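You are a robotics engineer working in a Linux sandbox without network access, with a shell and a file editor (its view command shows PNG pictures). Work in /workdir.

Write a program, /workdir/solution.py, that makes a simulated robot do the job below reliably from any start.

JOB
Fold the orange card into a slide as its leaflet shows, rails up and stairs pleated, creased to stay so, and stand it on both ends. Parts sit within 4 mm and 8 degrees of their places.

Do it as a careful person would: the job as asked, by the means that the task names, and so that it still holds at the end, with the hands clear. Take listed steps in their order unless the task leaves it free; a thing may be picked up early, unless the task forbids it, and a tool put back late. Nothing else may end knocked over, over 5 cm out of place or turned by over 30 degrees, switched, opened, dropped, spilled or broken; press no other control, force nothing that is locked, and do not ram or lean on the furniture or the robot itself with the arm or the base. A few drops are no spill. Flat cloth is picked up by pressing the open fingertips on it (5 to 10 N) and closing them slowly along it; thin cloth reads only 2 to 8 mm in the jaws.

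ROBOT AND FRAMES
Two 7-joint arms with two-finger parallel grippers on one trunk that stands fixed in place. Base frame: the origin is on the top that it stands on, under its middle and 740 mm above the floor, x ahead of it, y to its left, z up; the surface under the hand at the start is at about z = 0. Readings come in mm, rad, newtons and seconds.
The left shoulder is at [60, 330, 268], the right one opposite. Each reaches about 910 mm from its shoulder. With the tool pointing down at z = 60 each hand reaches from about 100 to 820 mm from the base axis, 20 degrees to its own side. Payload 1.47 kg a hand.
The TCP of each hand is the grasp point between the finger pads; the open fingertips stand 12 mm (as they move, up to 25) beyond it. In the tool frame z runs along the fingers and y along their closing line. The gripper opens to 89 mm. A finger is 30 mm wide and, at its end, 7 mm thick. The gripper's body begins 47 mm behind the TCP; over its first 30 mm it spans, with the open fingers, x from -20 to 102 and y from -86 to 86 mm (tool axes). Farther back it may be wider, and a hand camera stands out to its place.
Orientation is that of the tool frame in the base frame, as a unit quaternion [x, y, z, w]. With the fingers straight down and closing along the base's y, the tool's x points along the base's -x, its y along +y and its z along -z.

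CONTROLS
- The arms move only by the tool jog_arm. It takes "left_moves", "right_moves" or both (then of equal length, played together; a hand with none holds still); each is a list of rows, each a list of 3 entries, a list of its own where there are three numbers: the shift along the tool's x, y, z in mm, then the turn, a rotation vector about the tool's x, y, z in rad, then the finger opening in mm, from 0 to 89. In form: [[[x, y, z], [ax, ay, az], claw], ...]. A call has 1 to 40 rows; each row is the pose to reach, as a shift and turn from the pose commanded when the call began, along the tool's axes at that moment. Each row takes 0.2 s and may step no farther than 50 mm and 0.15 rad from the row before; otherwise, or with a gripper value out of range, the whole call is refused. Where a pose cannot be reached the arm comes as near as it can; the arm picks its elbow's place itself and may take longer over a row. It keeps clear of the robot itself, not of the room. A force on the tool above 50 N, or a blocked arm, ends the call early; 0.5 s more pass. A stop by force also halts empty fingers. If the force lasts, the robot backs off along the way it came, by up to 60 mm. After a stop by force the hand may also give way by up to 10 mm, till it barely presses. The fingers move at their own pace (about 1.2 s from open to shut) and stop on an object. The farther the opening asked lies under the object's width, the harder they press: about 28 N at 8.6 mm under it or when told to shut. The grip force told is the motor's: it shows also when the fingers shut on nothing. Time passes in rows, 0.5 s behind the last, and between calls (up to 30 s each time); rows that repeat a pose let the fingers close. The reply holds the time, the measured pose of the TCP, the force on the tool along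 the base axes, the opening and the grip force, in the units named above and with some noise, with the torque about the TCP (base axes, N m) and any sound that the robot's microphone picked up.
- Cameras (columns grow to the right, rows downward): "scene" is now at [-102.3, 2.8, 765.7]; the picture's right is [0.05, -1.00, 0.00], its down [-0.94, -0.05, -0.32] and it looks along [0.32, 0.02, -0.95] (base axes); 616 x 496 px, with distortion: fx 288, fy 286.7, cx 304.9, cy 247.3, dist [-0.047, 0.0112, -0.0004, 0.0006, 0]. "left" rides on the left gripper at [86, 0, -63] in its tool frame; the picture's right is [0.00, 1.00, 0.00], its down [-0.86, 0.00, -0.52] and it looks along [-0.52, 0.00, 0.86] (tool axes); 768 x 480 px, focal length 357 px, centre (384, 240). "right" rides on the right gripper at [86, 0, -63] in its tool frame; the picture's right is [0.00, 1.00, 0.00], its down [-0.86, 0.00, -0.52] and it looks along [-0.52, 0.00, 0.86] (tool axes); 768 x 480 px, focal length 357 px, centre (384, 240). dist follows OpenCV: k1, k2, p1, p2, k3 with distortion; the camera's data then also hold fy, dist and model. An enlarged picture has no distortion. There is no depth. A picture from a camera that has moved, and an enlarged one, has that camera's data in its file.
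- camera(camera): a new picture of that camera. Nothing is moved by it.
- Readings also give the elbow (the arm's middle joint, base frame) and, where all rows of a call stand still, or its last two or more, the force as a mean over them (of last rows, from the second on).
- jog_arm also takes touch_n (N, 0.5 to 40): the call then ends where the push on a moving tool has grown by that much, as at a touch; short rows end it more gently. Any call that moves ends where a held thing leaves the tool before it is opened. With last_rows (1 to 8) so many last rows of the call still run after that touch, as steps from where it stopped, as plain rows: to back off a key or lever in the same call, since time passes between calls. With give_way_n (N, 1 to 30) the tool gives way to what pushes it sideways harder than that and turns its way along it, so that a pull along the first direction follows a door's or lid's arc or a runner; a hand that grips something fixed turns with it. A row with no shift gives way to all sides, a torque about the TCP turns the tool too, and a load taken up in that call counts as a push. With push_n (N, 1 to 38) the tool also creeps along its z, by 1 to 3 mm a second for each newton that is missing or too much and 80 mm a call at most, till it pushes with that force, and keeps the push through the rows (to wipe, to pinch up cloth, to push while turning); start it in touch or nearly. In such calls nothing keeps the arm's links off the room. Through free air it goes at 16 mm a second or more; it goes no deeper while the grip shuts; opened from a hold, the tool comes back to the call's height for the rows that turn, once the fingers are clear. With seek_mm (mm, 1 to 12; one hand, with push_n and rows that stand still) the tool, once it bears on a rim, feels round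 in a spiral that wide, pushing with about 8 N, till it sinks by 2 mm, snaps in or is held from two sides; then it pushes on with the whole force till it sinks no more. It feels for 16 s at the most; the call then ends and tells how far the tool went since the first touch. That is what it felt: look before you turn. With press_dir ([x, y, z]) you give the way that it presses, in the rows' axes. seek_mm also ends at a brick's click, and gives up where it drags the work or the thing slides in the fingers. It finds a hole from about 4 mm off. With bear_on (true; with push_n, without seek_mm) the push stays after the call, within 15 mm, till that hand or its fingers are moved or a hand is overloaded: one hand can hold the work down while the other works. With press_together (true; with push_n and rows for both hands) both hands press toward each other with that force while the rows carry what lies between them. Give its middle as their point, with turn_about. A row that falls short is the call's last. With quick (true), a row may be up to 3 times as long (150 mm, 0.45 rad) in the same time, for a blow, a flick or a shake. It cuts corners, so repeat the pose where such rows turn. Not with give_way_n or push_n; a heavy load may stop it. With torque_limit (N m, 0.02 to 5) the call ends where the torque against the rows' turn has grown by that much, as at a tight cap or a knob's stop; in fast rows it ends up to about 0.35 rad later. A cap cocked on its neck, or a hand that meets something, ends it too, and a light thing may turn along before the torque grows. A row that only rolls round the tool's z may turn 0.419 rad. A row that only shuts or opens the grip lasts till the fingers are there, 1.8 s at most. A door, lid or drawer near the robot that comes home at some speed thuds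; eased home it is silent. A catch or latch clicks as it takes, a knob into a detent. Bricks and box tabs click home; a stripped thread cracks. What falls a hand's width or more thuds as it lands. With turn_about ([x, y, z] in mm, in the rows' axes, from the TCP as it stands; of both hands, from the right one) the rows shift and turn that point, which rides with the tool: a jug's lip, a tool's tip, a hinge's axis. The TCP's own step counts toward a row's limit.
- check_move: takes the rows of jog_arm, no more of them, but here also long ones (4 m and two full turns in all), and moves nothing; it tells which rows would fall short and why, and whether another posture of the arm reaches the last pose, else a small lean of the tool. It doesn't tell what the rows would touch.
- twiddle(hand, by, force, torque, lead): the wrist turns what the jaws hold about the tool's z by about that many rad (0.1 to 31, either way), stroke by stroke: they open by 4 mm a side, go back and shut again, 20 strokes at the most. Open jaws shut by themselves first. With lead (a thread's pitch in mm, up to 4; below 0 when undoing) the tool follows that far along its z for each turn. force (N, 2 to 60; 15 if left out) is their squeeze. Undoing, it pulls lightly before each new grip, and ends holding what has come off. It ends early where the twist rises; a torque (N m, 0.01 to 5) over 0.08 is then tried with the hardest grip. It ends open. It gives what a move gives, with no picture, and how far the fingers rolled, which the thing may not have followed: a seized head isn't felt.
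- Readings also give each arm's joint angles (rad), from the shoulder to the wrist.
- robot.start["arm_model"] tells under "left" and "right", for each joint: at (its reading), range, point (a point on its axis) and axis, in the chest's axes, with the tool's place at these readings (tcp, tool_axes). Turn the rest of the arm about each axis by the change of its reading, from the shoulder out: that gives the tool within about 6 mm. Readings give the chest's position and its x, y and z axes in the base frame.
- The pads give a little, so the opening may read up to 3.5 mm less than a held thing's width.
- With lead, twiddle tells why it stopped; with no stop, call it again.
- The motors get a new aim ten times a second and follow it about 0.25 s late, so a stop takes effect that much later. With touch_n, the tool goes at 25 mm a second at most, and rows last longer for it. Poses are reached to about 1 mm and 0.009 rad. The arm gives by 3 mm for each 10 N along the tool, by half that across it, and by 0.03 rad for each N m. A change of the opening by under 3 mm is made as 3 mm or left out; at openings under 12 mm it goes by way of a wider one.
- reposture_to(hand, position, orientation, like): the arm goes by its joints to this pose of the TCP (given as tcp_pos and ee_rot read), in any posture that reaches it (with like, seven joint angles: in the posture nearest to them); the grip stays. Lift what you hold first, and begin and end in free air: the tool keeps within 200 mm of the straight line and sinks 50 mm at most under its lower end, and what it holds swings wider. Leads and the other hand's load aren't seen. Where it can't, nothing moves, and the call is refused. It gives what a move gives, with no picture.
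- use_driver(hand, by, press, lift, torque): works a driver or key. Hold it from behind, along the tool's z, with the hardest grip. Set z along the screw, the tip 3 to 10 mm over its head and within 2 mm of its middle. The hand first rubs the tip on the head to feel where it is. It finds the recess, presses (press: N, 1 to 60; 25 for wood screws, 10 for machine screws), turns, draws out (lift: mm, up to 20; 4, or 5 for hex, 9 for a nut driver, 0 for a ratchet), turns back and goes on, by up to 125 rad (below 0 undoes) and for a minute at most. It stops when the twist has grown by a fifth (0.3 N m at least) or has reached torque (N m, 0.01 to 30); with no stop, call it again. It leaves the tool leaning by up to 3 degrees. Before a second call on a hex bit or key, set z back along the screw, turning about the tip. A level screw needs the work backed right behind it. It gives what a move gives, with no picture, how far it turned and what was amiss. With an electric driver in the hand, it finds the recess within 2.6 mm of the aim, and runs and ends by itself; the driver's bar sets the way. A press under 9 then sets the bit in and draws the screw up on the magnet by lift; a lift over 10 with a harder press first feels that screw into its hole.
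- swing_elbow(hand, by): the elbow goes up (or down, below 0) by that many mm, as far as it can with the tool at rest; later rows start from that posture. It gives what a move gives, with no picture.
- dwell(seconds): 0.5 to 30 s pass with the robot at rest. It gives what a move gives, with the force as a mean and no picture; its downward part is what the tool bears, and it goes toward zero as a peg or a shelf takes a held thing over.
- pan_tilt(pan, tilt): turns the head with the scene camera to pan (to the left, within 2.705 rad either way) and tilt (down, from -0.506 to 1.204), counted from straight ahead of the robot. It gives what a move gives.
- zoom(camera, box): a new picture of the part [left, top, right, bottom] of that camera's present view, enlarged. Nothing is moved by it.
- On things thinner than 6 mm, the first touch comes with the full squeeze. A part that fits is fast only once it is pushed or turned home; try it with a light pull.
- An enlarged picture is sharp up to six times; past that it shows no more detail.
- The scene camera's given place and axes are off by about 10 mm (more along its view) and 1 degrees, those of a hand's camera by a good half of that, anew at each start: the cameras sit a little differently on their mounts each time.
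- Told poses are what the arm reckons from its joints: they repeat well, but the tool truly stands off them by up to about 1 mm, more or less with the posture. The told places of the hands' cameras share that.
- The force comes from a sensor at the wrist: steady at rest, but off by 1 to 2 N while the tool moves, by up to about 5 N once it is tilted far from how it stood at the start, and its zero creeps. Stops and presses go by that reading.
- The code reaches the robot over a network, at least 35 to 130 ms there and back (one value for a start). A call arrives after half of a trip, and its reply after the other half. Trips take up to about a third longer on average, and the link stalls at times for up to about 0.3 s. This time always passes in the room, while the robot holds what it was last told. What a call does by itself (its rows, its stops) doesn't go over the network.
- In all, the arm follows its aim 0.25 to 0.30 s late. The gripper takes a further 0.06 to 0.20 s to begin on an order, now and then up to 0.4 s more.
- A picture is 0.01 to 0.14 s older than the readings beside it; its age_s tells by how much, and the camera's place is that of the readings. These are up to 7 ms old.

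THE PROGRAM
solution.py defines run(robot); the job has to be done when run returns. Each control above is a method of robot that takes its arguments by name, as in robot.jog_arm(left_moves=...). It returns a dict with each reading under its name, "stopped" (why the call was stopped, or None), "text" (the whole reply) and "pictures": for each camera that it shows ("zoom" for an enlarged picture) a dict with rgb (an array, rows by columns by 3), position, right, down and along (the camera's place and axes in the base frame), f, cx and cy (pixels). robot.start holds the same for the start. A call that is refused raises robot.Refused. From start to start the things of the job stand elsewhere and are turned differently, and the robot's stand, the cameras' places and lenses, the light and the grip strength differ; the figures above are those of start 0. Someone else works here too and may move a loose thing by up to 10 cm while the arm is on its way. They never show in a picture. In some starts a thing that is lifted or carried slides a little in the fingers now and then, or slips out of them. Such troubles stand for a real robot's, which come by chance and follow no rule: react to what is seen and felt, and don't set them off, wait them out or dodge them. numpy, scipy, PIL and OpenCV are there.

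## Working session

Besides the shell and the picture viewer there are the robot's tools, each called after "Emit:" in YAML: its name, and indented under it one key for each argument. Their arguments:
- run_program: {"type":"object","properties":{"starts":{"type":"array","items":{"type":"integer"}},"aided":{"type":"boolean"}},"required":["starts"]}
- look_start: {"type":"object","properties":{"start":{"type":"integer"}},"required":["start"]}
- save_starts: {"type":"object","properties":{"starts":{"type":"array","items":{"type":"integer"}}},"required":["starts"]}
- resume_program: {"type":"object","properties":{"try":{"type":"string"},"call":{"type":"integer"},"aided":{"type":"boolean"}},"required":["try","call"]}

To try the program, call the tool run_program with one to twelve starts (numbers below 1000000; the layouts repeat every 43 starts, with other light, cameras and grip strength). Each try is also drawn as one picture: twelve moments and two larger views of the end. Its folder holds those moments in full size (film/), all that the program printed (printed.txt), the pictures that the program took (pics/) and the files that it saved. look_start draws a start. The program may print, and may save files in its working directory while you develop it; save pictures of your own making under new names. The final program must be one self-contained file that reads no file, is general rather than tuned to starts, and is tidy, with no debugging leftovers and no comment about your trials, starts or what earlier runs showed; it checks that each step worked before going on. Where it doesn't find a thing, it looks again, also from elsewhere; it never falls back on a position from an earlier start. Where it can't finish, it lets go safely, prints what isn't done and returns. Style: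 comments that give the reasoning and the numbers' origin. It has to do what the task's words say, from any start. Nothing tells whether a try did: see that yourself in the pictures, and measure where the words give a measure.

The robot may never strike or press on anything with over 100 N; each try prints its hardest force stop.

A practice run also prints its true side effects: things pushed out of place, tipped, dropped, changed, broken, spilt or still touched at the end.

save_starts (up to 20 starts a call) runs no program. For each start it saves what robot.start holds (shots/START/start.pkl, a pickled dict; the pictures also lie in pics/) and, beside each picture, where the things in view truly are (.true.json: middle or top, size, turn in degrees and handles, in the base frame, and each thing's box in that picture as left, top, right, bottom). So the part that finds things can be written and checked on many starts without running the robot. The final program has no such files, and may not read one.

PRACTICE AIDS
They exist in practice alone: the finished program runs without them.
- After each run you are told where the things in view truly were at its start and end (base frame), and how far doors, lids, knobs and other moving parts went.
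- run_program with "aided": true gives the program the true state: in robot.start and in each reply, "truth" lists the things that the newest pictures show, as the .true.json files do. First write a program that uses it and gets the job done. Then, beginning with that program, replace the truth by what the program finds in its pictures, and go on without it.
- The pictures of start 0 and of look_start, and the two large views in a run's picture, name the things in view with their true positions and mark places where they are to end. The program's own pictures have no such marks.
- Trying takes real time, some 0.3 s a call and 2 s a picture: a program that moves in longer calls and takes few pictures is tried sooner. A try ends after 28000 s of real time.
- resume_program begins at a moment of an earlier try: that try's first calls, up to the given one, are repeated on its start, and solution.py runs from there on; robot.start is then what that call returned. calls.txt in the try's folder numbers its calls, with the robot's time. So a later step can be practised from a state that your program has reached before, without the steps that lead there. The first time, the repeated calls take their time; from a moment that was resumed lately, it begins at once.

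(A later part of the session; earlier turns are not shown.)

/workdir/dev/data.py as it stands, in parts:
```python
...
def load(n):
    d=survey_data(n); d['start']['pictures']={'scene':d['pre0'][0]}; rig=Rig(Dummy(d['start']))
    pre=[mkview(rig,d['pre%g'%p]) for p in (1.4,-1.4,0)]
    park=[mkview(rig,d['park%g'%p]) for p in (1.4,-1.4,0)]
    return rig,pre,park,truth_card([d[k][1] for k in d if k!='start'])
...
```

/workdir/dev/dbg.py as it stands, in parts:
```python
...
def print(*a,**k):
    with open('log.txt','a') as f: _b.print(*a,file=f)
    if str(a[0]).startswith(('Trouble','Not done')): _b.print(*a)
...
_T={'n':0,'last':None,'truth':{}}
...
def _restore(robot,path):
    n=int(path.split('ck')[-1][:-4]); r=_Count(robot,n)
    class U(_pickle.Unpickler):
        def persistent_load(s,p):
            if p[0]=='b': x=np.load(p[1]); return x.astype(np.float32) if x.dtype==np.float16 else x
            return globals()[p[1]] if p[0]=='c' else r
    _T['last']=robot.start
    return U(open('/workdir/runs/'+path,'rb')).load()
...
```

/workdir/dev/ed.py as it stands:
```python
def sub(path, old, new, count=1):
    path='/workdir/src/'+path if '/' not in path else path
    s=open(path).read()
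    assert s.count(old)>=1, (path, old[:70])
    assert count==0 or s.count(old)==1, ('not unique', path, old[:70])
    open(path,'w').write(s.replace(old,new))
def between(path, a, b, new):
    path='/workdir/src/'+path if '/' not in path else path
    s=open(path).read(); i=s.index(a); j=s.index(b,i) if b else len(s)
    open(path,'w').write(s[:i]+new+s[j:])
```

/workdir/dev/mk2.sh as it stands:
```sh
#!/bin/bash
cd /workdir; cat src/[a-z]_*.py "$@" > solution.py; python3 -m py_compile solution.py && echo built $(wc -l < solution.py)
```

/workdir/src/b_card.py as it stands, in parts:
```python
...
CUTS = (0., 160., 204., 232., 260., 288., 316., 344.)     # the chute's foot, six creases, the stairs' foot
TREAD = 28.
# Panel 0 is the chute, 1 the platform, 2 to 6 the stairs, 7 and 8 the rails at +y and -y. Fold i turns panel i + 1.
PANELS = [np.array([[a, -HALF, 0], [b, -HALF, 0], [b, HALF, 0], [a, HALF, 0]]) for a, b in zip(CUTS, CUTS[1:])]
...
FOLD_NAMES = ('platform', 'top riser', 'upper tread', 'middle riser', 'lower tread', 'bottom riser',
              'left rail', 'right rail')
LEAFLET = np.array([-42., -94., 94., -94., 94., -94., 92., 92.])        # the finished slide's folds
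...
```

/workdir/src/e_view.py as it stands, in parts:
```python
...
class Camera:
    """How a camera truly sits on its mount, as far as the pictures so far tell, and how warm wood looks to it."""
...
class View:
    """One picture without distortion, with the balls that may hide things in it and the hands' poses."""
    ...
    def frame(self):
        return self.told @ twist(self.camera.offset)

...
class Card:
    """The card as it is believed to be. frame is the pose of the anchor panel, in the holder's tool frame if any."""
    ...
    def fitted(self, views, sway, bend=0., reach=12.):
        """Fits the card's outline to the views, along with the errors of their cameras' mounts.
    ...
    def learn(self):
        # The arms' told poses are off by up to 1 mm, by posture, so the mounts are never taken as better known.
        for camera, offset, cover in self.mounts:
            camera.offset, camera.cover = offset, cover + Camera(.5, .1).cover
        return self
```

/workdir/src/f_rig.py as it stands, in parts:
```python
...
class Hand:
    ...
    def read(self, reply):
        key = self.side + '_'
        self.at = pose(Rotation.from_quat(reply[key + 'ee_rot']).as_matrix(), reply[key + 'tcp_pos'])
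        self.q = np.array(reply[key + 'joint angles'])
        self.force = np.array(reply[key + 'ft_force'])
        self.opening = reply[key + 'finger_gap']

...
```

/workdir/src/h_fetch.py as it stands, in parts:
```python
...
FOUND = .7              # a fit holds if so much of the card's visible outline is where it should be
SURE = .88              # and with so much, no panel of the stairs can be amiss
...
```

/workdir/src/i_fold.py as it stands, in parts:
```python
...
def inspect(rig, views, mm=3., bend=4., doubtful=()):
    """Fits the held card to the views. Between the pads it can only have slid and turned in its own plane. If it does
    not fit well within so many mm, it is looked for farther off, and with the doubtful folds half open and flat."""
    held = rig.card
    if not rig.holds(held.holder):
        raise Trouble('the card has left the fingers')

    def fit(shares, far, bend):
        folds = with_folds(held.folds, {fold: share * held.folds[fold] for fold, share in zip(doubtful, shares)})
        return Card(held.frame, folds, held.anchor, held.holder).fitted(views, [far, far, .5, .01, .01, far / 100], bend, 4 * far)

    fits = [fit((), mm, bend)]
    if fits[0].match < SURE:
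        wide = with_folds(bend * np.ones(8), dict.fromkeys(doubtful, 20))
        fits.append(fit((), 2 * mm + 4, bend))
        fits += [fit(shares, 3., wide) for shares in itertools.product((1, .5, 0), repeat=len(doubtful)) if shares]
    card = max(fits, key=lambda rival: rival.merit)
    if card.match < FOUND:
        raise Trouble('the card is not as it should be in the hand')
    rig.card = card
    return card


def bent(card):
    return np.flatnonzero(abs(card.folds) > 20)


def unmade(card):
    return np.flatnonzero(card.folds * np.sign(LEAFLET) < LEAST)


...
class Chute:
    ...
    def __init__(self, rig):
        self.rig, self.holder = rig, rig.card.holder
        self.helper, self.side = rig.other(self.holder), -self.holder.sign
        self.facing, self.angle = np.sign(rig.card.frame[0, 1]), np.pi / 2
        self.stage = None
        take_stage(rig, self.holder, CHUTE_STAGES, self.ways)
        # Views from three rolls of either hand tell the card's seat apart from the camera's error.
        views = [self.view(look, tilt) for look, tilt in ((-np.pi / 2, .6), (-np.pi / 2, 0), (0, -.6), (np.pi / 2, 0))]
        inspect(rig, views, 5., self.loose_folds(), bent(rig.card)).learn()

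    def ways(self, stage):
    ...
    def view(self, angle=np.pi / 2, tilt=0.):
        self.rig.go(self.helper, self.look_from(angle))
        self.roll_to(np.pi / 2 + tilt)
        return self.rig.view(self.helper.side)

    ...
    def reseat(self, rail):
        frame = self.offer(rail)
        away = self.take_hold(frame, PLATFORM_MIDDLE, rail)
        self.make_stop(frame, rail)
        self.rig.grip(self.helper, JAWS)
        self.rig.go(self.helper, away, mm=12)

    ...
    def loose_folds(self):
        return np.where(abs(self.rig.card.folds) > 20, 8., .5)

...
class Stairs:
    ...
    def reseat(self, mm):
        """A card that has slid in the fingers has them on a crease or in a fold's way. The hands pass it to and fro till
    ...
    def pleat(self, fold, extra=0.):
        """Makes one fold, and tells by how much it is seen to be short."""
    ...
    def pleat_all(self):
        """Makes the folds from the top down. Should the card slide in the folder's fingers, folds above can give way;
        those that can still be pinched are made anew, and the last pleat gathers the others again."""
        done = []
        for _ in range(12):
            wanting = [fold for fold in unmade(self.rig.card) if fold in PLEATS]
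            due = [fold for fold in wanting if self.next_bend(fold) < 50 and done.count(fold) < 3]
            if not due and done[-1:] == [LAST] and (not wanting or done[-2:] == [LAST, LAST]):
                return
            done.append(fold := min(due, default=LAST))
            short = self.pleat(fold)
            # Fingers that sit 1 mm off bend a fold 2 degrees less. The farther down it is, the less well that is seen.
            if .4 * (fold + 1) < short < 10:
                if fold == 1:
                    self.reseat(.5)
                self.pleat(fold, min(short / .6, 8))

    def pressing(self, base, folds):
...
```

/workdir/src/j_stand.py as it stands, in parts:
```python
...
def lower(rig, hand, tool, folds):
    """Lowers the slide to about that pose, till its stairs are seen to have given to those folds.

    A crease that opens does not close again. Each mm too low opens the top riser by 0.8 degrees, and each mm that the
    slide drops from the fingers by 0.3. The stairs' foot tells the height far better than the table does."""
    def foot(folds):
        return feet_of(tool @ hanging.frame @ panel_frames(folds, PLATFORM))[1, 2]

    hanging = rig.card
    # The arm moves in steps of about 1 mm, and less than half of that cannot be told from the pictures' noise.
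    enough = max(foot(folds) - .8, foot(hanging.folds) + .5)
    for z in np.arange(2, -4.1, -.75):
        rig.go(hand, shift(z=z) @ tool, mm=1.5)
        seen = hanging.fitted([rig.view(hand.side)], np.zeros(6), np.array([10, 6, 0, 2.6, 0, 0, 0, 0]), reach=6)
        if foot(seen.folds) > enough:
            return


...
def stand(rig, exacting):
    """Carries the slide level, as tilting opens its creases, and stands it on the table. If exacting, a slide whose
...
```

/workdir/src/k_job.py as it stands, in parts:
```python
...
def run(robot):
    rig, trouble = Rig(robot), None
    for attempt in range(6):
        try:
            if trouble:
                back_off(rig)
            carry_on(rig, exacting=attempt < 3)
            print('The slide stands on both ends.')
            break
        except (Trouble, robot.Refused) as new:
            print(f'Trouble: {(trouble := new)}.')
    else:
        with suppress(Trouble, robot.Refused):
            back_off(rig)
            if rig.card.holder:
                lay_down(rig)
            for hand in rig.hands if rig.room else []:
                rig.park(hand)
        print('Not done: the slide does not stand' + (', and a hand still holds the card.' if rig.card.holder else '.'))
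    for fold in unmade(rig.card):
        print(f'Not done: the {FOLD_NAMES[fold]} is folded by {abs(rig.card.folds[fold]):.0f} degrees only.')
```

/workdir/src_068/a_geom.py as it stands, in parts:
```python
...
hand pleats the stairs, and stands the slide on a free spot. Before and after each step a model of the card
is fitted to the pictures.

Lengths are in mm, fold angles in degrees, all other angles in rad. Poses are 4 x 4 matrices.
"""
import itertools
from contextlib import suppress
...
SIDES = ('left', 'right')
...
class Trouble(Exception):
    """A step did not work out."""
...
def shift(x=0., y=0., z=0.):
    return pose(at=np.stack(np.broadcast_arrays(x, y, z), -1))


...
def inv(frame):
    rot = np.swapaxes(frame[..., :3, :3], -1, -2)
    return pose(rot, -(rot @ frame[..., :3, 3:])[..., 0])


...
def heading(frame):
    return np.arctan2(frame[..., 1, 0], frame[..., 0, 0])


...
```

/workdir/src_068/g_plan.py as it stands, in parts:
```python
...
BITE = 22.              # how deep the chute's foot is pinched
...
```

View /tmp/m.png

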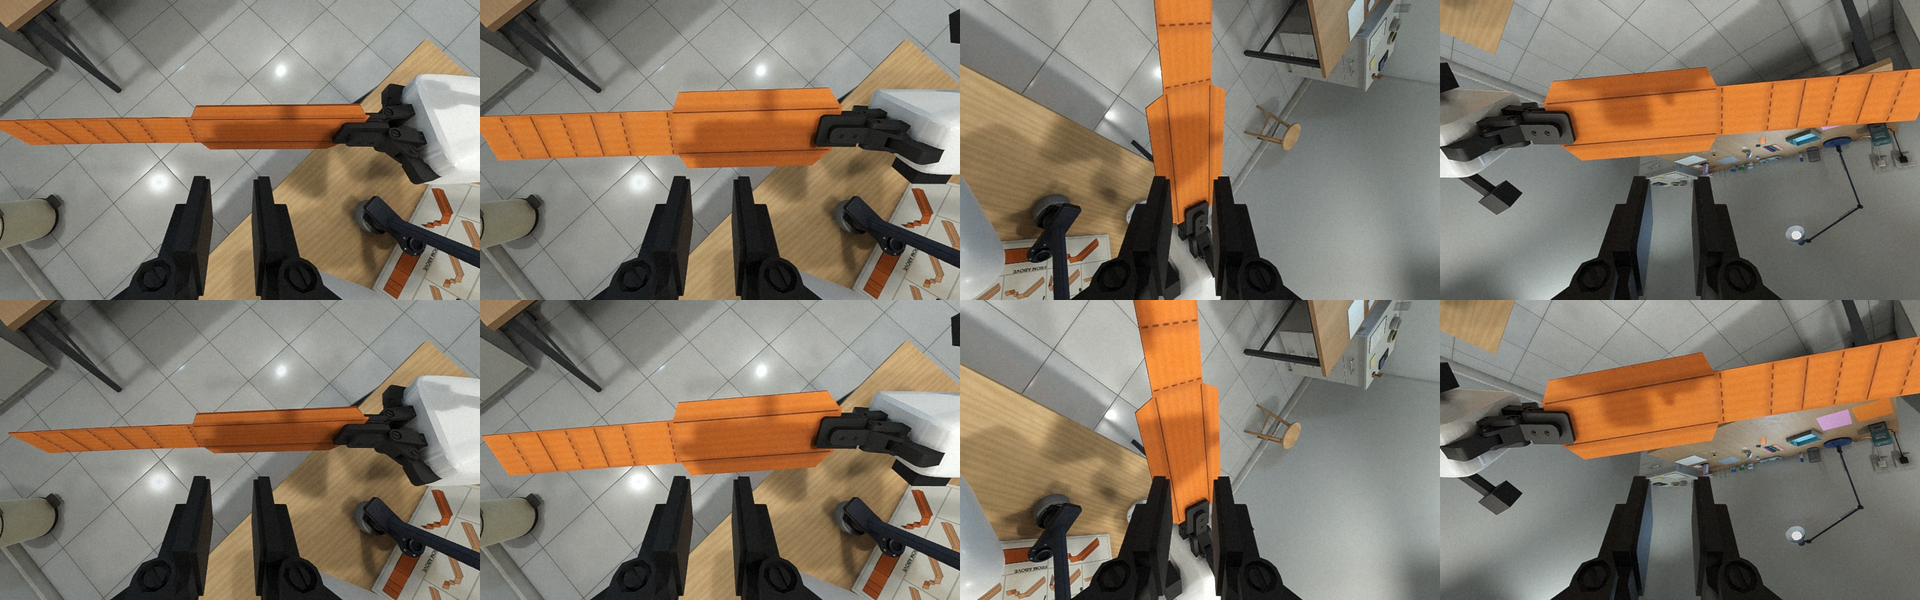

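```bash
cd /workdir && ls dev; grep -l fits.pkl dev/*.py; cat dev/refit.py 2>/dev/null; grep "^ fit39\|^ fit4[0-9]\|^> \|^     folds" runs/085_start157/log.txt | tail -42 | cut -c1-170
```

```text
b.sh
brief.sh
chain.py
ck.py
data.py
dbg.py
e1.py
e10.py
e11.py
e12.py
e13.py
e14.py
e15.py
e16.py
e17.py
e18.py
e2.py
e3.py
e4.py
e5.py
e6.py
e7.py
e8.py
e9.py
ed.py
f0.py
g_plan_v1.py.txt
g_plan_v2.py.txt
grid.py
kin0.py
lib0.py
log.sh
mk.sh
mk2.sh
model26.py
mont.py
pick26.py
post.py
r1.py
r2.py
r3.py
r4.py
r5.py
r6.py
rooms.py
s1.py
s2.py
s3.py
seat.py
solution_076.py
solution_085.py
stat.py
statics.py
t_carve.py
t_dbg.py
t_fall.py
t_maps.py
t_maps2.py
t_plan.py
t_post.py
t_reach.py
t_side.py
t_spot.py
t_stage.py
t_stage2.py
t_stage3.py
t_toys.py
tr.py
unused.py
dev/dbg.py
     folds [-49.7 -83.4  86.6  -0.8   1.1  -0.3  87.3  91.5] true [-50.2, -82.9, 86.3, -0.0, -0.0, -0.0, 89.6, 88.6]
> pleat [np.int64(2), np.float64(2.3803113004093035)] t538 call 268
     folds [-49.6 -82.6  87.5  -1.1   1.2   0.1  87.3  91.5] true [-50.2, -82.1, 87.4, -0.3, -0.0, -0.0, 89.6, 88.6]
> pleat [np.int64(3)] t566 call 278
     folds [-49.7 -82.6  88.  -84.    0.2  -0.2  87.3  91.5] true [-50.2, -82.5, 88.1, -83.8, -0.1, -0.0, 89.6, 88.6]
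> pleat [np.int64(4)] t596 call 288
     folds [-49.6 -85.5  87.4 -83.6  85.3   0.4  87.3  91.5] true [-50.2, -85.9, 88.5, -84.2, 85.9, -0.0, 89.6, 88.6]
> pleat [np.int64(4), np.float64(4.455434542225684)] t631 call 299
     folds [-49.6 -86.1  87.3 -83.3  90.9   0.5  87.3  91.5] true [-50.2, -86.4, 88.6, -84.5, 91.8, -0.1, 89.5, 88.6]
> pleat [np.int64(5)] t661 call 309
     folds [-49.5 -86.4  88.6 -84.3  90.7 -82.6  87.3  91.5] true [-50.2, -86.3, 88.7, -84.5, 92.0, -83.5, 89.5, 88.6]
> mend_platform [] t698 call 320
> hand_over [182.0, 29.0] t698 call 320
     folds [-49.6 -86.5  87.8 -83.4  91.1 -82.6  87.3  91.5] true [-50.2, -86.2, 88.7, -84.5, 92.0, -83.5, 89.5, 88.6]
> stand [True] t719 call 331
     folds [-49.9 -86.2  87.8 -83.2  90.8 -82.6  87.3  91.5] true [-50.2, -86.2, 88.7, -84.5, 92.0, -83.5, 89.5, 88.6]
     folds [-49.9 -84.6  87.6 -82.9  90.6 -82.6  87.3  91.5] true [-49.9, -84.7, 87.9, -83.9, 91.8, -83.4, 89.5, 88.6]
     folds [-49.9 -84.7  87.7 -82.8  90.6 -82.6  87.3  91.5] true [-49.9, -84.7, 87.9, -83.9, 91.8, -83.4, 89.5, 88.6]
     folds [-50.  -84.2  87.2 -83.   90.6 -82.7  87.3  91.5] true [-49.9, -84.7, 87.9, -83.9, 91.8, -83.4, 89.5, 88.6]
     folds [-50.  -84.   87.1 -83.   90.7 -82.7  87.3  91.5] true [-49.9, -84.7, 87.9, -83.9, 91.8, -83.4, 89.5, 88.6]
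 fit39 t731 n1 match 0.51 moved [1.  3.7 0.1] [-0.3  0.1 -0.7] chute err [0.9 1.5 0.4] end err [  3.4 -27.6 114.4]
     folds [-49.8  -4.7  87.8 -83.2  90.8 -82.6  87.3  91.5] true [-49.9, -84.7, 87.9, -83.9, 91.8, -83.4, 89.5, 88.6]
 fit40 t731 n1 match 0.86 moved [1.8 1.1 0.2] [-0.2  0.1  0.1] chute err [-1.6 15.6 31.3] end err [0.8 0.2 0. ]
     folds [-25.  -84.4  87.5 -83.4  90.9 -82.7  87.3  91.5] true [-49.9, -84.7, 87.9, -83.9, 91.8, -83.4, 89.5, 88.6]
 fit41 t731 n1 match 0.86 moved [1.7 1.2 0.3] [-0.2  0.1  0.1] chute err [-1.5 15.7 31.3] end err [0.8 0.1 0. ]
     folds [-25.  -84.2  87.3 -83.4  90.9 -82.6  87.3  91.5] true [-49.9, -84.7, 87.9, -83.9, 91.8, -83.4, 89.5, 88.6]
 fit42 t731 n1 match 0.31 moved [-0.2 -0.5  0.1] [-0.2  0.1  0.2] chute err [-3.2 17.4 31.6] end err [  3.5 -26.3 114.9]
     folds [-25.   -4.5  87.8 -83.2  90.8 -82.6  87.3  91.5] true [-49.9, -84.7, 87.9, -83.9, 91.8, -83.4, 89.5, 88.6]
 fit43 t731 n1 match 0.86 moved [1.8 1.1 0.2] [-0.2  0.1  0.1] chute err [-1.4 16.2 65.8] end err [0.8 0.1 0. ]
     folds [ -0.  -84.5  87.6 -83.3  90.8 -82.6  87.3  91.5] true [-49.9, -84.7, 87.9, -83.9, 91.8, -83.4, 89.5, 88.6]
 fit44 t731 n1 match 0.86 moved [1.8 1.1 0.3] [-0.2  0.1  0.1] chute err [-1.4 16.3 65.9] end err [0.8 0.1 0. ]
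     folds [  0.  -84.3  87.4 -83.3  90.9 -82.6  87.3  91.5] true [-49.9, -84.7, 87.9, -83.9, 91.8, -83.4, 89.5, 88.6]
 fit45 t731 n1 match 0.30 moved [-0.4 -0.6  0.1] [-0.2  0.1  0.2] chute err [-3.2 18.2 66.2] end err [  3.2 -26.3 114.7]
     folds [  0.   -4.7  87.8 -83.2  90.8 -82.6  87.3  91.5] true [-49.9, -84.7, 87.9, -83.9, 91.8, -83.4, 89.5, 88.6]
 fit46 t734 n1 match 0.93 moved [0.1 0.3 0.1] [-0.1  0.   0. ] chute err [0.5 1.5 0.1] end err [0.8 1.1 0.5]
     folds [-50.  -84.5  87.3 -82.7  90.5 -82.6  87.3  91.5] true [-49.9, -84.7, 87.9, -83.9, 91.8, -83.4, 89.5, 88.6]
 fit47 t737 n1 match 0.96 moved [0. 0. 0.] [0. 0. 0.] chute err [ 0.7  1.6 -0.4] end err [ 0.4  0.9 -0.2]
     folds [-48.5 -84.3  87.3 -83.1  90.5 -82.6  87.3  91.5] true [-48.4, -84.7, 87.9, -83.9, 91.8, -83.4, 89.5, 88.6]
 fit48 t739 n1 match 0.96 moved [0. 0. 0.] [0. 0. 0.] chute err [0.4 1.  0.2] end err [ 0.1  0.5 -0.1]
     folds [-48.1 -83.4  87.3 -82.7  90.5 -82.6  87.3  91.5] true [-48.0, -83.8, 87.9, -83.5, 91.8, -83.4, 89.5, 88.6]
 fit49 t745 n1 match 0.94 moved [ 1.7 -0.1  1.6] [-0.1  0.9  0.1] chute err [0.6 1.2 0.5] end err [ 1.   1.3 -0.3]
     folds [-48.3 -81.2  88.  -82.6  90.4 -83.1  87.3  91.5] true [-47.6, -82.0, 87.9, -82.5, 91.8, -83.4, 89.5, 88.6]
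```

```bash
cd /workdir && for d in runs/085_*; do echo $d; awk '/^> stand/{n=1} n' $d/log.txt | grep -A1 "^ fit" | grep -v "^--" | paste - - | sed 's/np.float64//g' | awk '{print}' | python3 -c "
import sys,re
L=sys.stdin.read().splitlines()
for k,l in enumerate(L):
    f=re.search(r'folds \[([^\]]*)\] true \[([^\]]*)\]',l)
    if not f: continue
    e=[float(x) for x in f.group(1).split()]; t=[float(x) if 'None' not in x else 0 for x in f.group(2).split(',')]
    m=re.search(r'match (\S+) moved \[([^\]]*)\]',l)
    if k==0 or k>=len(L)-4: print('  ',k,m.group(1),'est',e[:2],e[3],'true',t[:5],'moved',m.group(2).split())
"; done; cat dev/statics.py | head -60
```

```text
runs/085_start133
   0 0.98 est [-49.7, -85.8] -83.2 true [-49.6, -86.2, 88.9, -84.5, 87.7] moved ['0.1', '0.9', '0.2']
   4 0.98 est [-48.5, -83.9] -82.7 true [-48.0, -84.4, 88.7, -83.9, 87.6] moved ['0.', '0.', '0.']
   5 0.98 est [-48.6, -83.8] -82.9 true [-48.0, -84.4, 88.7, -83.9, 87.6] moved ['0.', '0.', '0.']
   6 0.98 est [-48.1, -82.9] -82.6 true [-47.6, -83.5, 88.7, -83.6, 87.6] moved ['0.', '0.', '0.']
   7 1.00 est [-48.2, -82.1] -82.8 true [-47.6, -83.1, 88.7, -83.4, 87.6] moved ['-0.3', '0.', '0.7']
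runs/085_start138
   0 0.99 est [-50.7, -86.0] -83.0 true [-50.9, -86.3, 89.9, -84.5, 88.4] moved ['0.8', '-1.4', '0.1']
   4 0.94 est [-48.4, -84.5] -83.1 true [-48.5, -84.3, 89.4, -83.7, 88.2] moved ['0.', '0.', '0.']
   5 0.95 est [-48.0, -83.6] -82.6 true [-48.0, -83.4, 89.4, -83.4, 88.2] moved ['0.', '0.', '0.']
   6 0.94 est [-47.6, -82.6] -82.6 true [-47.6, -82.6, 89.4, -83.0, 88.2] moved ['0.', '0.', '0.']
   7 0.81 est [-47.5, -82.5] -82.2 true [-47.6, -82.4, 89.4, -82.8, 88.2] moved ['0.4', '0.', '0.']
runs/085_start144
   0 0.95 est [-50.9, -85.6] -83.9 true [-50.3, -86.2, 88.1, -84.5, 88.1] moved ['0.2', '-0.6', '-0.']
   4 0.98 est [-48.4, -83.7] -83.2 true [-48.2, -83.9, 87.6, -83.6, 87.9] moved ['0.', '0.', '0.']
   5 0.98 est [-48.4, -83.8] -83.1 true [-48.2, -83.9, 87.6, -83.6, 87.9] moved ['0.', '0.', '0.']
   6 0.99 est [-48.0, -82.9] -82.8 true [-47.7, -83.0, 87.6, -83.2, 87.9] moved ['0.', '0.', '0.']
   7 0.99 est [-48.4, -82.4] -82.4 true [-47.7, -82.8, 87.6, -83.1, 87.9] moved ['-0.1', '0.3', '1.6']
runs/085_start147
   0 0.98 est [-50.5, -85.7] -83.4 true [-50.5, -86.2, 88.7, -84.5, 87.9] moved ['0.4', '1.3', '-0.3']
   4 0.96 est [-48.7, -83.8] -83.3 true [-48.7, -83.9, 88.2, -83.6, 87.7] moved ['0.', '0.', '0.']
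   5 0.96 est [-48.7, -83.8] -83.2 true [-48.7, -83.9, 88.2, -83.6, 87.7] moved ['0.', '0.', '0.']
   6 0.98 est [-48.3, -82.9] -82.9 true [-48.2, -83.0, 88.2, -83.2, 87.7] moved ['0.', '0.', '0.']
   7 0.96 est [-48.3, -81.4] -82.3 true [-48.2, -82.9, 88.2, -83.1, 87.7] moved ['-0.5', '-2.6', '1.7']
runs/085_start148
   0 0.95 est [-50.5, -85.7] -83.2 true [-50.1, -86.2, 89.9, -84.5, 87.6] moved ['-0.2', '-1.1', '0.2']
   5 0.98 est [-48.3, -84.2] -82.7 true [-47.8, -84.9, 89.4, -84.0, 87.4] moved ['0.', '0.', '0.']
   6 0.98 est [-47.9, -83.5] -82.5 true [-47.3, -84.1, 89.4, -83.7, 87.4] moved ['0.', '0.', '0.']
   7 0.98 est [-47.4, -82.6] -82.2 true [-46.8, -83.3, 89.4, -83.3, 87.4] moved ['0.', '0.', '0.']
   8 0.96 est [-47.2, -81.5] -82.4 true [-46.8, -82.7, 89.4, -83.0, 87.4] moved ['0.2', '0.4', '-0.6']
runs/085_start151
   0 0.98 est [-50.5, -85.9] -83.9 true [-50.0, -86.2, 88.6, -84.5, 87.7] moved ['-0.7', '1.2', '0.1']
   4 0.98 est [-48.4, -84.4] -82.6 true [-48.3, -83.7, 88.0, -83.5, 87.5] moved ['0.', '0.', '0.']
   5 0.99 est [-47.9, -83.4] -82.5 true [-47.8, -82.9, 88.0, -83.2, 87.5] moved ['0.', '0.', '0.']
   6 0.99 est [-47.4, -82.6] -82.1 true [-47.3, -82.1, 88.0, -82.8, 87.5] moved ['0.', '0.', '0.']
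   7 0.97 est [-46.9, -81.5] -82.4 true [-47.3, -82.1, 88.0, -82.8, 87.5] moved ['-0.3', '-0.2', '-2.6']
runs/085_start152
   0 0.99 est [-50.7, -85.8] -83.3 true [-50.5, -86.2, 88.0, -84.5, 87.8] moved ['-0.5', '-0.4', '-0.1']
   2 0.91 est [-50.5, -85.2] -82.9 true [-50.5, -85.5, 87.8, -84.2, 87.7] moved ['-0.3', '0.', '0.']
   3 0.97 est [-48.2, -84.1] -82.6 true [-48.0, -84.4, 87.8, -83.9, 87.7] moved ['0.', '0.', '0.']
   4 0.96 est [-47.7, -83.2] -82.2 true [-47.6, -83.5, 87.8, -83.5, 87.7] moved ['0.', '0.', '0.']
   5 0.95 est [-47.7, -82.0] -82.9 true [-47.6, -82.9, 87.8, -83.2, 87.7] moved ['0.4', '0.1', '0.2']
runs/085_start153
   0 0.99 est [-50.9, -86.1] -83.1 true [-51.0, -86.2, 89.6, -84.5, 91.3] moved ['0.5', '0.2', '0.']
   5 0.98 est [-47.9, -84.1] -82.7 true [-47.9, -83.8, 88.9, -83.5, 91.1] moved ['0.', '0.', '0.']
   6 0.98 est [-47.9, -84.1] -82.8 true [-47.9, -83.8, 88.9, -83.5, 91.1] moved ['0.', '0.', '0.']
   7 0.98 est [-47.5, -83.2] -82.4 true [-47.5, -83.0, 88.9, -83.1, 91.1] moved ['0.', '0.', '0.']
   8 0.99 est [-48.3, -81.7] -82.3 true [-47.5, -81.9, 88.9, -82.4, 91.1] moved ['1.', '-2.3', '3.3']
runs/085_start154
   0 0.99 est [-51.2, -86.2] -83.3 true [-51.1, -86.2, 88.4, -84.5, 88.3] moved ['-0.4', '-0.6', '0.']
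   4 0.97 est [-48.0, -83.9] -82.8 true [-48.2, -83.8, 87.3, -83.6, 87.9] moved ['0.', '0.', '0.']
   5 0.97 est [-48.0, -83.9] -82.7 true [-48.2, -83.8, 87.3, -83.6, 87.9] moved ['0.', '0.', '0.']
   6 0.97 est [-47.5, -82.8] -82.5 true [-47.7, -82.9, 87.3, -83.2, 87.9] moved ['0.', '0.', '0.']
   7 1.00 est [-47.4, -82.6] -83.1 true [-47.7, -82.8, 87.3, -83.1, 87.9] moved ['0.', '-0.8', '-0.4']
runs/085_start157
   0 0.99 est [-49.9, -86.2] -83.2 true [-50.2, -86.2, 88.7, -84.5, 92.0] moved ['-0.7', '-0.2', '0.4']
   12 0.93 est [-50.0, -84.5] -82.7 true [-49.9, -84.7, 87.9, -83.9, 91.8] moved ['0.1', '0.3', '0.1']
   13 0.96 est [-48.5, -84.3] -83.1 true [-48.4, -84.7, 87.9, -83.9, 91.8] moved ['0.', '0.', '0.']
   14 0.96 est [-48.1, -83.4] -82.7 true [-48.0, -83.8, 87.9, -83.5, 91.8] moved ['0.', '0.', '0.']
   15 0.94 est [-48.3, -81.2] -82.6 true [-47.6, -82.0, 87.9, -82.5, 91.8] moved ['1.7', '-0.1', '1.6']
runs/085_start198
   0 0.99 est [-50.4, -86.2] -83.4 true [-50.4, -86.2, 87.7, -84.4, 88.4] moved ['-0.1', '1.1', '0.2']
   4 0.96 est [-48.3, -84.8] -83.1 true [-48.3, -85.3, 87.5, -84.1, 88.3] moved ['0.', '0.', '0.']
   5 0.98 est [-47.8, -83.9] -82.8 true [-47.9, -84.4, 87.5, -83.8, 88.3] moved ['0.', '0.', '0.']
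   6 0.98 est [-47.3, -82.9] -82.7 true [-47.4, -83.5, 87.5, -83.5, 88.3] moved ['0.', '0.', '0.']
   7 0.91 est [-47.4, -82.5] -82.9 true [-47.4, -83.2, 87.5, -83.4, 88.3] moved ['0.3', '0.1', '0.2']
exec(open('/workdir/dev/data.py').read())
from scipy.optimize import fsolve
W=np.array([160/28+2*17*143/(28*48),44/28,1,1,1,1,1]); MID=np.array([[ (a+b)/2,0,0] for a,b in zip(CUTS,CUTS[1:])])
def state(f,mu):
    P=standing(f)@panel_frames(f,PLATFORM); c=apply(P[:7],MID[:,None])[:,0]; ft=feet_of(P)
    Vs=(W*(c[:,0]-ft[0,0])).sum()/(ft[1,0]-ft[0,0]); Vc=W.sum()-Vs; H=mu*min(Vs,Vc)
    M=[]
    for i in range(6):
        h=apply(P[i],np.array([[CUTS[i+1],0,0]]))[0]
        # moment of everything past the hinge, + lifts the far end (towards the printed face)
        M.append(Vs*(ft[1,0]-h[0])-H*h[2]-(W[i+1:]*(c[i+1:,0]-h[0])).sum())
    return np.array(M)/52,np.degrees(np.arcsin(P[1][2,0])),apply(P[1],MID[1:2])[0,2],Vs,Vc
for mu in (.43,):
  for p,v in ((-43.5,89),(-43.5,87),(-40,87),(-46,87),(-49,87)):
    f=np.array([p,-83,v,-83,v,-83.5,90,90.]); print(mu,p,v,*state(f,mu))
```

```bash
cd /workdir && python3 - <<'E'
import glob,re
for d in sorted(glob.glob('runs/0[678]*_start*')):
    try: L=open(d+'/log.txt').read().replace('np.int64','').replace('np.float64','').splitlines()
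    except: continue
    if d<'runs/069': continue
    seq=[]
    for i,l in enumerate(L):
        if l.startswith('> pleat'):
            a=[float(x) for x in re.findall(r'[-\d.]+',l.split(']')[0])]
            for m in L[i+1:]:
                f=re.search(r'folds \[([^\]]*)\] true \[([^\]]*)\]',m)
                if f:
                    e=[float(x) for x in f.group(1).split()]; t=[float(x) if 'None' not in x else 0 for x in f.group(2).split(',')]
                    k=int(a[0]); seq.append('%d%s:%.1f(%.1f)'%(k,'+%.1f'%a[1] if len(a)>1 else '',abs(t[k]),abs(e[k]))); break
    if seq: print(d[5:],' '.join(seq))
E
```

```text
069_start1 1:84.0(84.0) 2:88.0(87.5) 3:83.7(83.2) 4:88.5(88.1) 5:83.5(82.9)
069_start22 1:84.0(84.0) 2:87.0(87.7) 3:83.7(83.8) 4:88.3(87.7) 5:83.5(82.6)
069_start28 1:83.3(83.5) 2:88.3(88.9) 3:83.7(84.3) 4:87.8(87.4) 5:83.5(82.3)
069_start52 1:84.0(84.0) 2:87.5(86.9) 3:65.6(66.0) 3:83.4(82.8) 4:88.6(88.3) 5:83.5(83.2)
069_start58 1:82.8(82.9) 2:87.9(87.6) 3:83.6(83.5) 4:89.0(88.0) 5:83.5(82.2)
071_start28 5:83.6(83.0)
073_start28 1:84.1(83.6) 2:86.0(86.3) 2+2.1:86.0(86.2) 3:83.8(84.1) 4:85.5(85.7) 5:83.5(82.1)
074_start28 1:84.1(84.1) 2:87.7(88.3) 3:83.2(83.7) 4:88.0(87.7) 5:83.5(82.2)
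077_start105 1:83.9(83.5) 1+0.8:84.2(83.7) 2:86.8(86.6) 2+2.3:87.7(87.3) 3:83.0(83.4) 4:86.6(86.5) 5:15.3(56.7) 4:87.4(83.2) 4+7.9:89.6(85.4) 5:83.5(82.6)
077_start116 1:83.7(83.8) 2:87.5(87.3) 3:76.2(77.3) 3+8.0:83.5(84.0) 4:87.8(86.8) 5:83.5(82.8)
077_start86 1:84.0(83.7) 2:87.1(87.4) 3:83.3(83.5) 4:87.9(87.7) 5:83.5(83.2)
077_start90 1:84.1(83.6) 1+0.7:84.2(83.8) 2:87.0(86.1) 2+3.1:87.4(86.5) 3:83.7(83.7) 4:87.3(86.6) 5:31.6(106.3) 4:88.1(80.3) 5:83.5(82.4)
085_start133 1:84.0(83.5) 2:87.2(86.8) 2+2.0:87.5(87.3) 3:83.7(83.5) 4:87.5(87.1) 5:83.5(82.8)
085_start138 1:84.1(84.2) 2:85.9(84.3) 2+6.2:88.6(87.8) 3:83.9(83.4) 4:88.2(88.0) 5:83.5(82.5)
085_start144 1:84.0(84.2) 2:86.8(86.8) 3:83.6(83.2) 4:87.9(87.3) 5:83.5(82.4)
085_start147 1:84.0(83.9) 2:87.3(86.9) 3:83.6(83.3) 4:87.7(87.1) 5:83.5(82.3)
085_start148 1:83.9(83.4) 2:88.6(88.5) 3:83.7(84.0) 4:87.4(87.1) 5:83.5(82.7)
085_start151 1:84.0(83.9) 2:87.3(87.7) 3:83.6(83.7) 4:87.5(87.3) 5:83.5(82.3)
085_start152 1:84.1(84.6) 2:85.9(85.5) 2+4.1:86.8(86.6) 3:83.8(83.2) 4:87.6(87.3) 5:83.5(83.2)
085_start153 1:84.0(84.2) 2:88.3(87.8) 3:83.7(83.3) 4:84.2(83.2) 4+7.9:91.2(90.0) 5:83.5(83.0)
085_start154 1:84.0(84.4) 2:86.7(86.2) 2+3.0:87.1(86.6) 3:83.7(83.3) 4:88.1(87.5) 5:83.5(82.2)
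085_start157 1:84.0(84.3) 2:86.3(86.6) 2+2.4:87.4(87.5) 3:83.8(84.0) 4:85.9(85.3) 4+4.5:91.8(90.9) 5:83.5(82.6)
085_start198 1:84.0(83.9) 2:86.3(85.5) 2+4.1:86.3(85.8) 3:83.7(83.4) 4:88.2(87.2) 5:83.5(83.1)
```

```bash
cd /workdir && cat dev/data.py | head -40; cat dev/post.py; cat runs/085_start138/pics/149_left.json | head -c 600; cat runs/085_start138/calls.txt | sed -n 125,162p | cut -c1-110
```

```text
import sys,glob,pickle,time,json,os
sys.path.insert(0,'/workdir')
import numpy as np
from PIL import Image
_src=''.join(open(f).read() for f in sorted(glob.glob('/workdir/src/[a-z]_*.py')))
open('/tmp/sol_%d.py'%os.getpid(),'w').write(_src)
exec(compile(_src,'/tmp/sol_%d.py'%os.getpid(),'exec'))
np.set_printoptions(precision=2,suppress=True,linewidth=170)
LAY=[n for n in range(32) if n!=5]
class Dummy:
    class Refused(Exception): pass
    def __init__(s,start): s.start=start
def survey_data(n):
    return pickle.load(open(glob.glob('/workdir/runs/03[2-5]_start%d/survey.pkl'%n)[0],'rb'))
def truth_card(truths,z=.9):
    """flat card's frame from truth lists"""
    mids={'orange card slide':(80,0),'platform':(182,0),'top riser':(218,0),'upper tread':(246,0),'middle riser':(274,0),'lower tread':(302,0),'bottom riser':(330,0)}
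    U=[];P=[];yaw=None
    for t in truths:
        for th in (t['things'] if isinstance(t,dict) else t or []):
            k=th['name'].replace('orange card slide ','')
            if k in mids:
                U.append(mids[k][0]); P.append(th['centre'][:2])
                if 'yaw' in th and k=='orange card slide': yaw=np.radians(th['yaw'])
    if not U: return None
    U=np.array(U,float);P=np.array(P)
    if np.ptp(U)>150: d=np.polyfit(U,P,1)[0]; yaw=np.arctan2(d[1],d[0])
    if yaw is None: return None
    o=(P-np.outer(U,[np.cos(yaw),np.sin(yaw)])).mean(0)
    return on_table(*o,yaw,z)
def mkview(rig,entry,name='scene'):
    pic,truth,read=entry
    for h in rig.hands: h.read(read); h.aim=h.at
    return View(pic,rig.cameras[name],np.vstack([STAND_BALLS]+[h.balls() for h in rig.hands]),{h:h.at for h in rig.hands})
def load(n):
    d=survey_data(n); d['start']['pictures']={'scene':d['pre0'][0]}; rig=Rig(Dummy(d['start']))
    pre=[mkview(rig,d['pre%g'%p]) for p in (1.4,-1.4,0)]
    park=[mkview(rig,d['park%g'%p]) for p in (1.4,-1.4,0)]
    return rig,pre,park,truth_card([d[k][1] for k in d if k!='start'])
def mapimg(room,cards=(),pts=(),box=(-450,750,-700,700),scale=1):
# offline fits of a clean run's last hand pictures:  post.py run_dir [count]
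exec(open('/workdir/dev/data.py').read())
MOUNT=pose(np.c_[[0,1,0],unit([-.857,0,-.515]),unit([-.515,0,.857])],(86,0,-63))
class H: pass
for run in sys.argv[1:]:
    fs=sorted(f for f in glob.glob(run+'/pics/*.json') if 'scene' not in f)
    side=fs[-1][:-5].split('_')[-1]
    k=max(i for i,f in enumerate(fs) if side not in f)
    fs=[f for f in fs[k-1:-1] if side in f]
    cam=Camera(6,.6); cam.wood=.55; hand=H(); views=[]
    card=Card(inv(side_pinch(PLATFORM_MIDDLE,1 if side=='left' else -1)),SET,PLATFORM,hand)
    print(run,side)
    for i,f in enumerate(fs):
        p=json.load(open(f)); p['rgb']=np.array(Image.open(f[:-5]+'.png').convert('RGB'))
        v=View(p,cam,np.zeros((0,4)),{}); tool=v.told@inv(MOUNT); v.hands={hand:tool}; v.balls=moved(tool,hand_balls(2))
        if i==0:
            cam.wood=np.percentile(v.warmth[v.warmth>1.],50)-.85
            card=card.fitted([v],[1,1,.5,.01,.01,.02],3*ACROSS,20).learn(); cam.cover=Camera(.3,.05).cover
        c=card.fitted([v],[4,4,.5,.01,.01,.04],3*ACROSS,16); card=c
        seat=c.frame@side_pinch(PLATFORM_MIDDLE,1 if side=='left' else -1)
        print('  ',os.path.basename(f)[:3],'z %.1f'%tool[2,3],'match %.2f'%c.match,c.folds[:5].round(1),seat[:3,3].round(1),np.degrees(rotvec(seat)).round(1))
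{"position": [380.3, 229.0, 751.0], "right": [-0.6981, -0.7159, 0.0002], "down": [-0.7102, 0.6925, -0.1269], "along": [0.0907, -0.0888, -0.992], "f": 357.3, "cx": 384.0, "cy": 240.0, "age_s": 0.093}125 192.5 s jog_arm
126 192.5 s camera
127 193.5 s jog_arm
128 195.5 s jog_arm
129 195.5 s camera
130 199.1 s jog_arm
131 201.1 s jog_arm
132 201.1 s camera
133 204.7 s jog_arm
134 206.7 s jog_arm
135 206.7 s camera
136 208.2 s dwell
137 209.2 s jog_arm
138 210.5 s reposture_to
139 211.8 s reposture_to
140 213.1 s reposture_to
141 214.3 s reposture_to
142 216.3 s jog_arm
143 217.9 s reposture_to
144 218.9 s reposture_to
145 220.4 s reposture_to
146 221.7 s reposture_to
147 223.2 s reposture_to
148 224.4 s reposture_to
149 225.9 s reposture_to
150 226.9 s jog_arm
151 227.8 s jog_arm
152 229.8 s jog_arm
153 229.8 s camera
154 230.8 s jog_arm
155 232.8 s jog_arm
156 232.8 s camera
157 236.4 s jog_arm
158 238.4 s jog_arm
159 238.4 s camera
160 242.1 s jog_arm
161 244.0 s jog_arm
162 244.1 s camera
```

```bash
cd /workdir && cat > dev/fits.py <<'E'
exec(open('/workdir/dev/data.py').read())
class H:
    def __init__(s,side): s.side=side
def load_fit(run,n):
    """the n-th fit of a logged run: card, views, args, truth"""
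    f=open('/workdir/runs/'+run+'/fits.pkl','rb')
    while (r:=pickle.load(f))['n']!=n: pass
    pics={}
    for j in sorted(glob.glob('/workdir/runs/'+run+'/pics/*.json')):
        if 'true' not in j: pics[j]=json.load(open(j))
    hands={s:H(s) for s in SIDES}; hands[None]=None; cams={}; views=[]; used=''
    cands=[[j for j,p in pics.items() if np.allclose(p['position'],v['told'][:3,3],atol=.01) and np.allclose(p['along'],v['told'][:3,2],atol=1e-4)] for v in r['views']]
    for v,c in zip(r['views'],cands):
        j=min([x for x in c if x>used] or c); used=j
        p=dict(pics[j]); p['rgb']=np.array(Image.open(j[:-5]+'.png').convert('RGB'))
        k,off,cover,wood=v['cam']
        if k not in cams: cams[k]=Camera(1,1); cams[k].offset,cams[k].cover,cams[k].wood=off,cover,wood
        views.append(View(p,cams[k],v['balls'],{hands[s]:x for s,x in v['hands'].items()})); views[-1].name=os.path.basename(j)
    fr,fo,an,ho=r['card']
    return Card(fr,fo,an,hands[ho]),views,r['a'],r['truth']
def first_fit(run,word='> __init__'):
    L=open('/workdir/runs/'+run+'/log.txt').read().splitlines(); i=next(i for i,l in enumerate(L) if l.startswith(word))
    return int(next(l for l in L[i:] if l.startswith(' fit')).split()[0][3:])
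E
cat > /tmp/t1.py <<'E'
exec(open('/workdir/dev/fits.py').read())
for run in sorted(os.path.basename(d) for d in glob.glob('/workdir/runs/085_*')):
    card,views,a,truth=load_fit(run,first_fit(run))
    j=card.fitted(views,*a); print(run,'joint %.2f'%j.match,'cam change',(j.mounts[0][1]-views[0].camera.offset)*[1,1,1,57,57,57],'sd',np.sqrt(np.diag(views[0].camera.cover))*[1,1,1,57,57,57])
    out=[]
    for v in views:
        c=card.fitted([v],*a); s=inv(card.frame)@c.frame@shift(BITE/2)
        out.append('%.2f (%.1f %.1f %.1f°)'%(c.match,s[0,3]-BITE/2,s[1,3],np.degrees(heading(s))))
    print('    ',' '.join(out))
E
OMP_NUM_THREADS=1 python3 /tmp/t1.py
```

```text
085_start133 joint 0.98 cam change [ 0.03 -0.3  -0.1  -0.06 -0.02  0.11] sd [0.62 0.57 0.67 0.15 0.15 0.19]
     1.00 (1.5 1.1 1.2°) 0.99 (1.1 1.3 1.3°) 0.83 (0.9 2.9 0.2°) 0.98 (1.8 1.1 1.1°)
085_start138 joint 0.63 cam change [-0.01  0.95  1.52 -0.18 -0.03 -0.13] sd [0.53 0.47 0.51 0.14 0.15 0.17]
     0.99 (2.9 1.2 2.1°) 0.99 (3.0 1.7 2.1°) 0.99 (2.9 2.7 1.9°) 1.00 (2.6 2.7 5.4°)
085_start144 joint 0.97 cam change [-0.68 -0.14  0.05 -0.03  0.1  -0.1 ] sd [0.55 0.48 0.52 0.14 0.15 0.19]
     1.00 (-1.2 -0.1 -0.1°) 0.99 (-1.3 -0.4 -0.1°) 0.99 (-0.2 -1.1 0.4°) 0.98 (0.3 -0.4 -0.1°)
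085_start147 joint 0.99 cam change [-0.1  -0.2   0.01 -0.07  0.09  0.07] sd [0.62 0.56 0.64 0.14 0.15 0.21]
     0.98 (0.9 -0.3 -0.0°) 1.00 (0.9 -0.7 0.1°) 1.00 (0.7 -0.7 0.4°) 0.99 (0.3 -0.2 -0.1°)
085_start148 joint 0.99 cam change [-0.46 -0.13 -0.06 -0.14  0.05  0.11] sd [0.62 0.57 0.6  0.15 0.15 0.21]
     0.99 (0.3 -2.1 0.2°) 1.00 (0.3 -1.7 0.2°) 1.00 (0.5 -1.1 -0.0°) 0.97 (1.3 -0.3 -0.0°)
085_start151 joint 1.00 cam change [ 0.01 -0.16 -0.42 -0.03  0.03 -0.03] sd [0.65 0.56 0.63 0.14 0.15 0.22]
     0.99 (-0.7 0.1 -0.2°) 1.00 (-0.4 0.1 -0.1°) 1.00 (-0.5 0.4 -0.3°) 0.99 (-0.7 0.0 -0.3°)
085_start152 joint 0.99 cam change [ 0.31 -0.55 -0.17 -0.08 -0.05  0.14] sd [0.57 0.5  0.56 0.14 0.15 0.21]
     0.99 (9.6 -0.1 -8.9°) 0.99 (9.6 0.4 -9.4°) 0.96 (8.8 -1.6 -8.8°) 0.98 (9.7 -0.3 -9.6°)
085_start153 joint 0.75 cam change [ 0.07 -0.17  0.16  0.19  0.12 -0.1 ] sd [0.57 0.48 0.54 0.14 0.15 0.21]
     0.99 (1.0 -0.4 4.8°) 1.00 (1.1 -0.5 4.8°) 0.99 (0.3 -0.3 4.8°) 1.00 (0.6 -1.9 0.8°)
085_start154 joint 0.98 cam change [ 0.83 -0.25  0.22 -0.08 -0.1   0.12] sd [0.55 0.46 0.53 0.14 0.15 0.24]
     0.99 (0.3 0.1 -0.1°) 0.99 (0.3 0.4 -0.1°) 1.00 (-0.1 0.8 -0.1°) 0.95 (-0.7 0.7 -0.2°)
085_start157 joint 0.98 cam change [-0.17 -0.62 -0.29 -0.15 -0.01  0.06] sd [0.59 0.51 0.57 0.14 0.15 0.22]
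     0.98 (5.3 -0.2 0.4°) 0.99 (5.4 0.5 0.2°) 0.99 (6.0 0.0 0.2°) 0.99 (6.0 0.3 0.1°)
085_start198 joint 1.00 cam change [-0.28 -0.15 -0.06 -0.11  0.05  0.2 ] sd [0.54 0.45 0.51 0.13 0.15 0.21]
     0.99 (-1.3 -0.3 0.2°) 0.99 (-1.6 -0.0 0.1°) 0.99 (-1.3 0.4 0.1°) 0.99 (-1.6 -0.2 0.2°)
```

```bash
cd /workdir && python3 - <<'E'
import sys; sys.path.insert(0,'dev')
from ed import *
sub('i_fold.py','''        # Views from three rolls of either hand tell the card's seat apart from the camera's error.
        views = [self.view(look, tilt) for look, tilt in ((-np.pi / 2, .6), (-np.pi / 2, 0), (0, -.6), (np.pi / 2, 0))]
        inspect(rig, views, 5., self.loose_folds(), bent(rig.card)).learn()
''','''        # Views from three rolls of either hand tell the card's seat apart from the camera's error. If the card slides
        # between them they disagree, and the look before the next step has to find it.
        views = [self.view(look, tilt) for look, tilt in ((-np.pi / 2, .6), (-np.pi / 2, 0), (0, -.6), (np.pi / 2, 0))]
        with suppress(Trouble):
            if inspect(rig, views, 5., self.loose_folds(), bent(rig.card)).match > SURE:
                rig.card.learn()
''')
sub('i_fold.py','''    card = max(fits, key=lambda rival: rival.merit)
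    if card.match < FOUND:
        raise Trouble('the card is not as it should be in the hand')''','''    # A fold that is out of sight fits at any angle, so of like fits the one that is least changed wins.
    card = max(fits, key=lambda rival: rival.merit - abs(rival.folds - held.folds).sum() / 20)
    if card.match < FOUND:
        raise Trouble('the card is not as it should be in the hand')''')
sub('i_fold.py','''            # Fingers that sit 1 mm off bend a fold 2 degrees less. The farther down it is, the less well that is seen.
            if .4 * (fold + 1) < short < 10:
                if fold == 1:
                    self.reseat(.5)
                self.pleat(fold, min(short / .6, 8))
''','''            # Fingers that sit 1 mm off bend a fold 2 degrees less. The farther down it is, the less well that is seen;
            # and where the pleats above are gathered, only half of it comes again.
            if .4 * (fold + 1) < short < 10:
                if fold == 1:
                    self.reseat(.5)
                self.pleat(fold, min(short / .6, 8) / (1 if fold < 4 else 2))
''')
sub('j_stand.py','''    # The arm moves in steps of about 1 mm, and less than half of that cannot be told from the pictures' noise.
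    enough = max(foot(folds) - .8, foot(hanging.folds) + .5)''','''    # The arm moves in steps of about 1 mm, so it stops a step early. Half a mm cannot be told from the pictures' noise.
    enough = max(foot(folds) - 1.1, foot(hanging.folds) + .5)''')
sub('b_card.py','TREAD = 28.\n','')
sub('f_rig.py',"        self.force = np.array(reply[key + 'ft_force'])\n",'')
between('k_job.py','    for fold in unmade(rig.card):',None,'''    for name, fold, drawn in zip(FOLD_NAMES, abs(rig.card.folds), abs(LEAFLET)):
        if abs(fold - drawn) > 8:
            print(f'The {name} is folded by {fold:.0f} degrees where the leaflet shows {drawn:.0f}.')
''')
sub('a_geom.py','''is fitted to the pictures.
''','''is fitted to the pictures.

The card's three risers bend no farther than 140 degrees and spring back to 84, 10 short of the leaflet's drawing,
so they are bent to that stop and the slide is set down in a way that opens them least.
''')
E
cat dev/r2.py dev/r4.py; grep "^> " runs/085_start133/log.txt | tail -5; ls runs/085_start133/ck*
```

```text
_run=run
@_guard
def run(robot):
    global Rig
    rig=[getattr(a,'rig',a) for a in _restore(robot,_CK) if hasattr(a,'rig') or hasattr(a,'room')][0]
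    _sabotage(rig)
    class Rig(Rig):
        def __new__(c,robot): return rig
    _first=[1]; global carry_on; _co=carry_on
    def carry_on(rig):
        if _first: _first.pop(); raise Trouble('staged')
        _co(rig)
    _T['ck']=0
    _run(robot); print('END',_T['last']['time_s'],rig.card.folds)
def _drop(rig):
    h=rig.card.holder; rig.grip(h,89); rig.play(h,[h.aim@shift(z=-25)]); rig.wait(2); rig.grip(h,0)
_CK='069_start28/ck103.pkl'
def _drop(rig):
    h=rig.card.holder; rig.grip(h,89); rig.play(h,[h.aim@shift(z=-45),h.aim@shift(z=-90)]); rig.wait(1); rig.grip(h,0)
def _sabotage(rig):
    _drop(rig)
    old=Stairs.pleat_all; once=[1]
    def pa(self):
        if once: once.pop(); _drop(rig); raise Trouble('staged 2')
        old(self)
    Stairs.pleat_all=pa
> pleat [np.int64(4)] t605 call 302
> pleat [np.int64(5)] t639 call 313
> mend_platform [] t675 call 324
> hand_over [182.0, 29.0] t675 call 324
> stand [True] t704 call 341
runs/085_start133/ck0.pkl
runs/085_start133/ck107.pkl
runs/085_start133/ck118.pkl
runs/085_start133/ck154.pkl
runs/085_start133/ck170.pkl
runs/085_start133/ck186.pkl
runs/085_start133/ck202.pkl
runs/085_start133/ck218.pkl
runs/085_start133/ck229.pkl
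runs/085_start133/ck248.pkl
runs/085_start133/ck255.pkl
runs/085_start133/ck262.pkl
runs/085_start133/ck272.pkl
runs/085_start133/ck282.pkl
runs/085_start133/ck292.pkl
runs/085_start133/ck30.pkl
runs/085_start133/ck302.pkl
runs/085_start133/ck313.pkl
runs/085_start133/ck324.pkl
runs/085_start133/ck341.pkl
runs/085_start133/ck47.pkl
runs/085_start133/ck8.pkl
runs/085_start133/ck89.pkl
```

```bash
cd /workdir && cat > dev/r7.py <<'E'
_run=run
@_guard
def run(robot):
    global Rig, carry_on, inspect
    rig=_restore(robot,_CK)[0]; _T['rig']=rig
    class Rig(Rig):
        def __new__(c,robot): return rig
    _first=[1]; _co=carry_on; _ins=inspect; n=[0]
    def inspect(*a,**k):
        c=_ins(*a,**k); n[0]+=1
        if n[0]==2: c.folds[1]+=5
        return c
    def carry_on(rig,exacting):
        if _first: _first.pop(); stand(rig,True)
        else: _co(rig,exacting)
    _T['ck']=0
    _run(robot); print('END',_T['last']['time_s'],rig.card.folds)
_CK='085_start133/ck341.pkl'
E
dev/mk2.sh dev/dbg.py dev/r7.py
```

```text
built 2042
```

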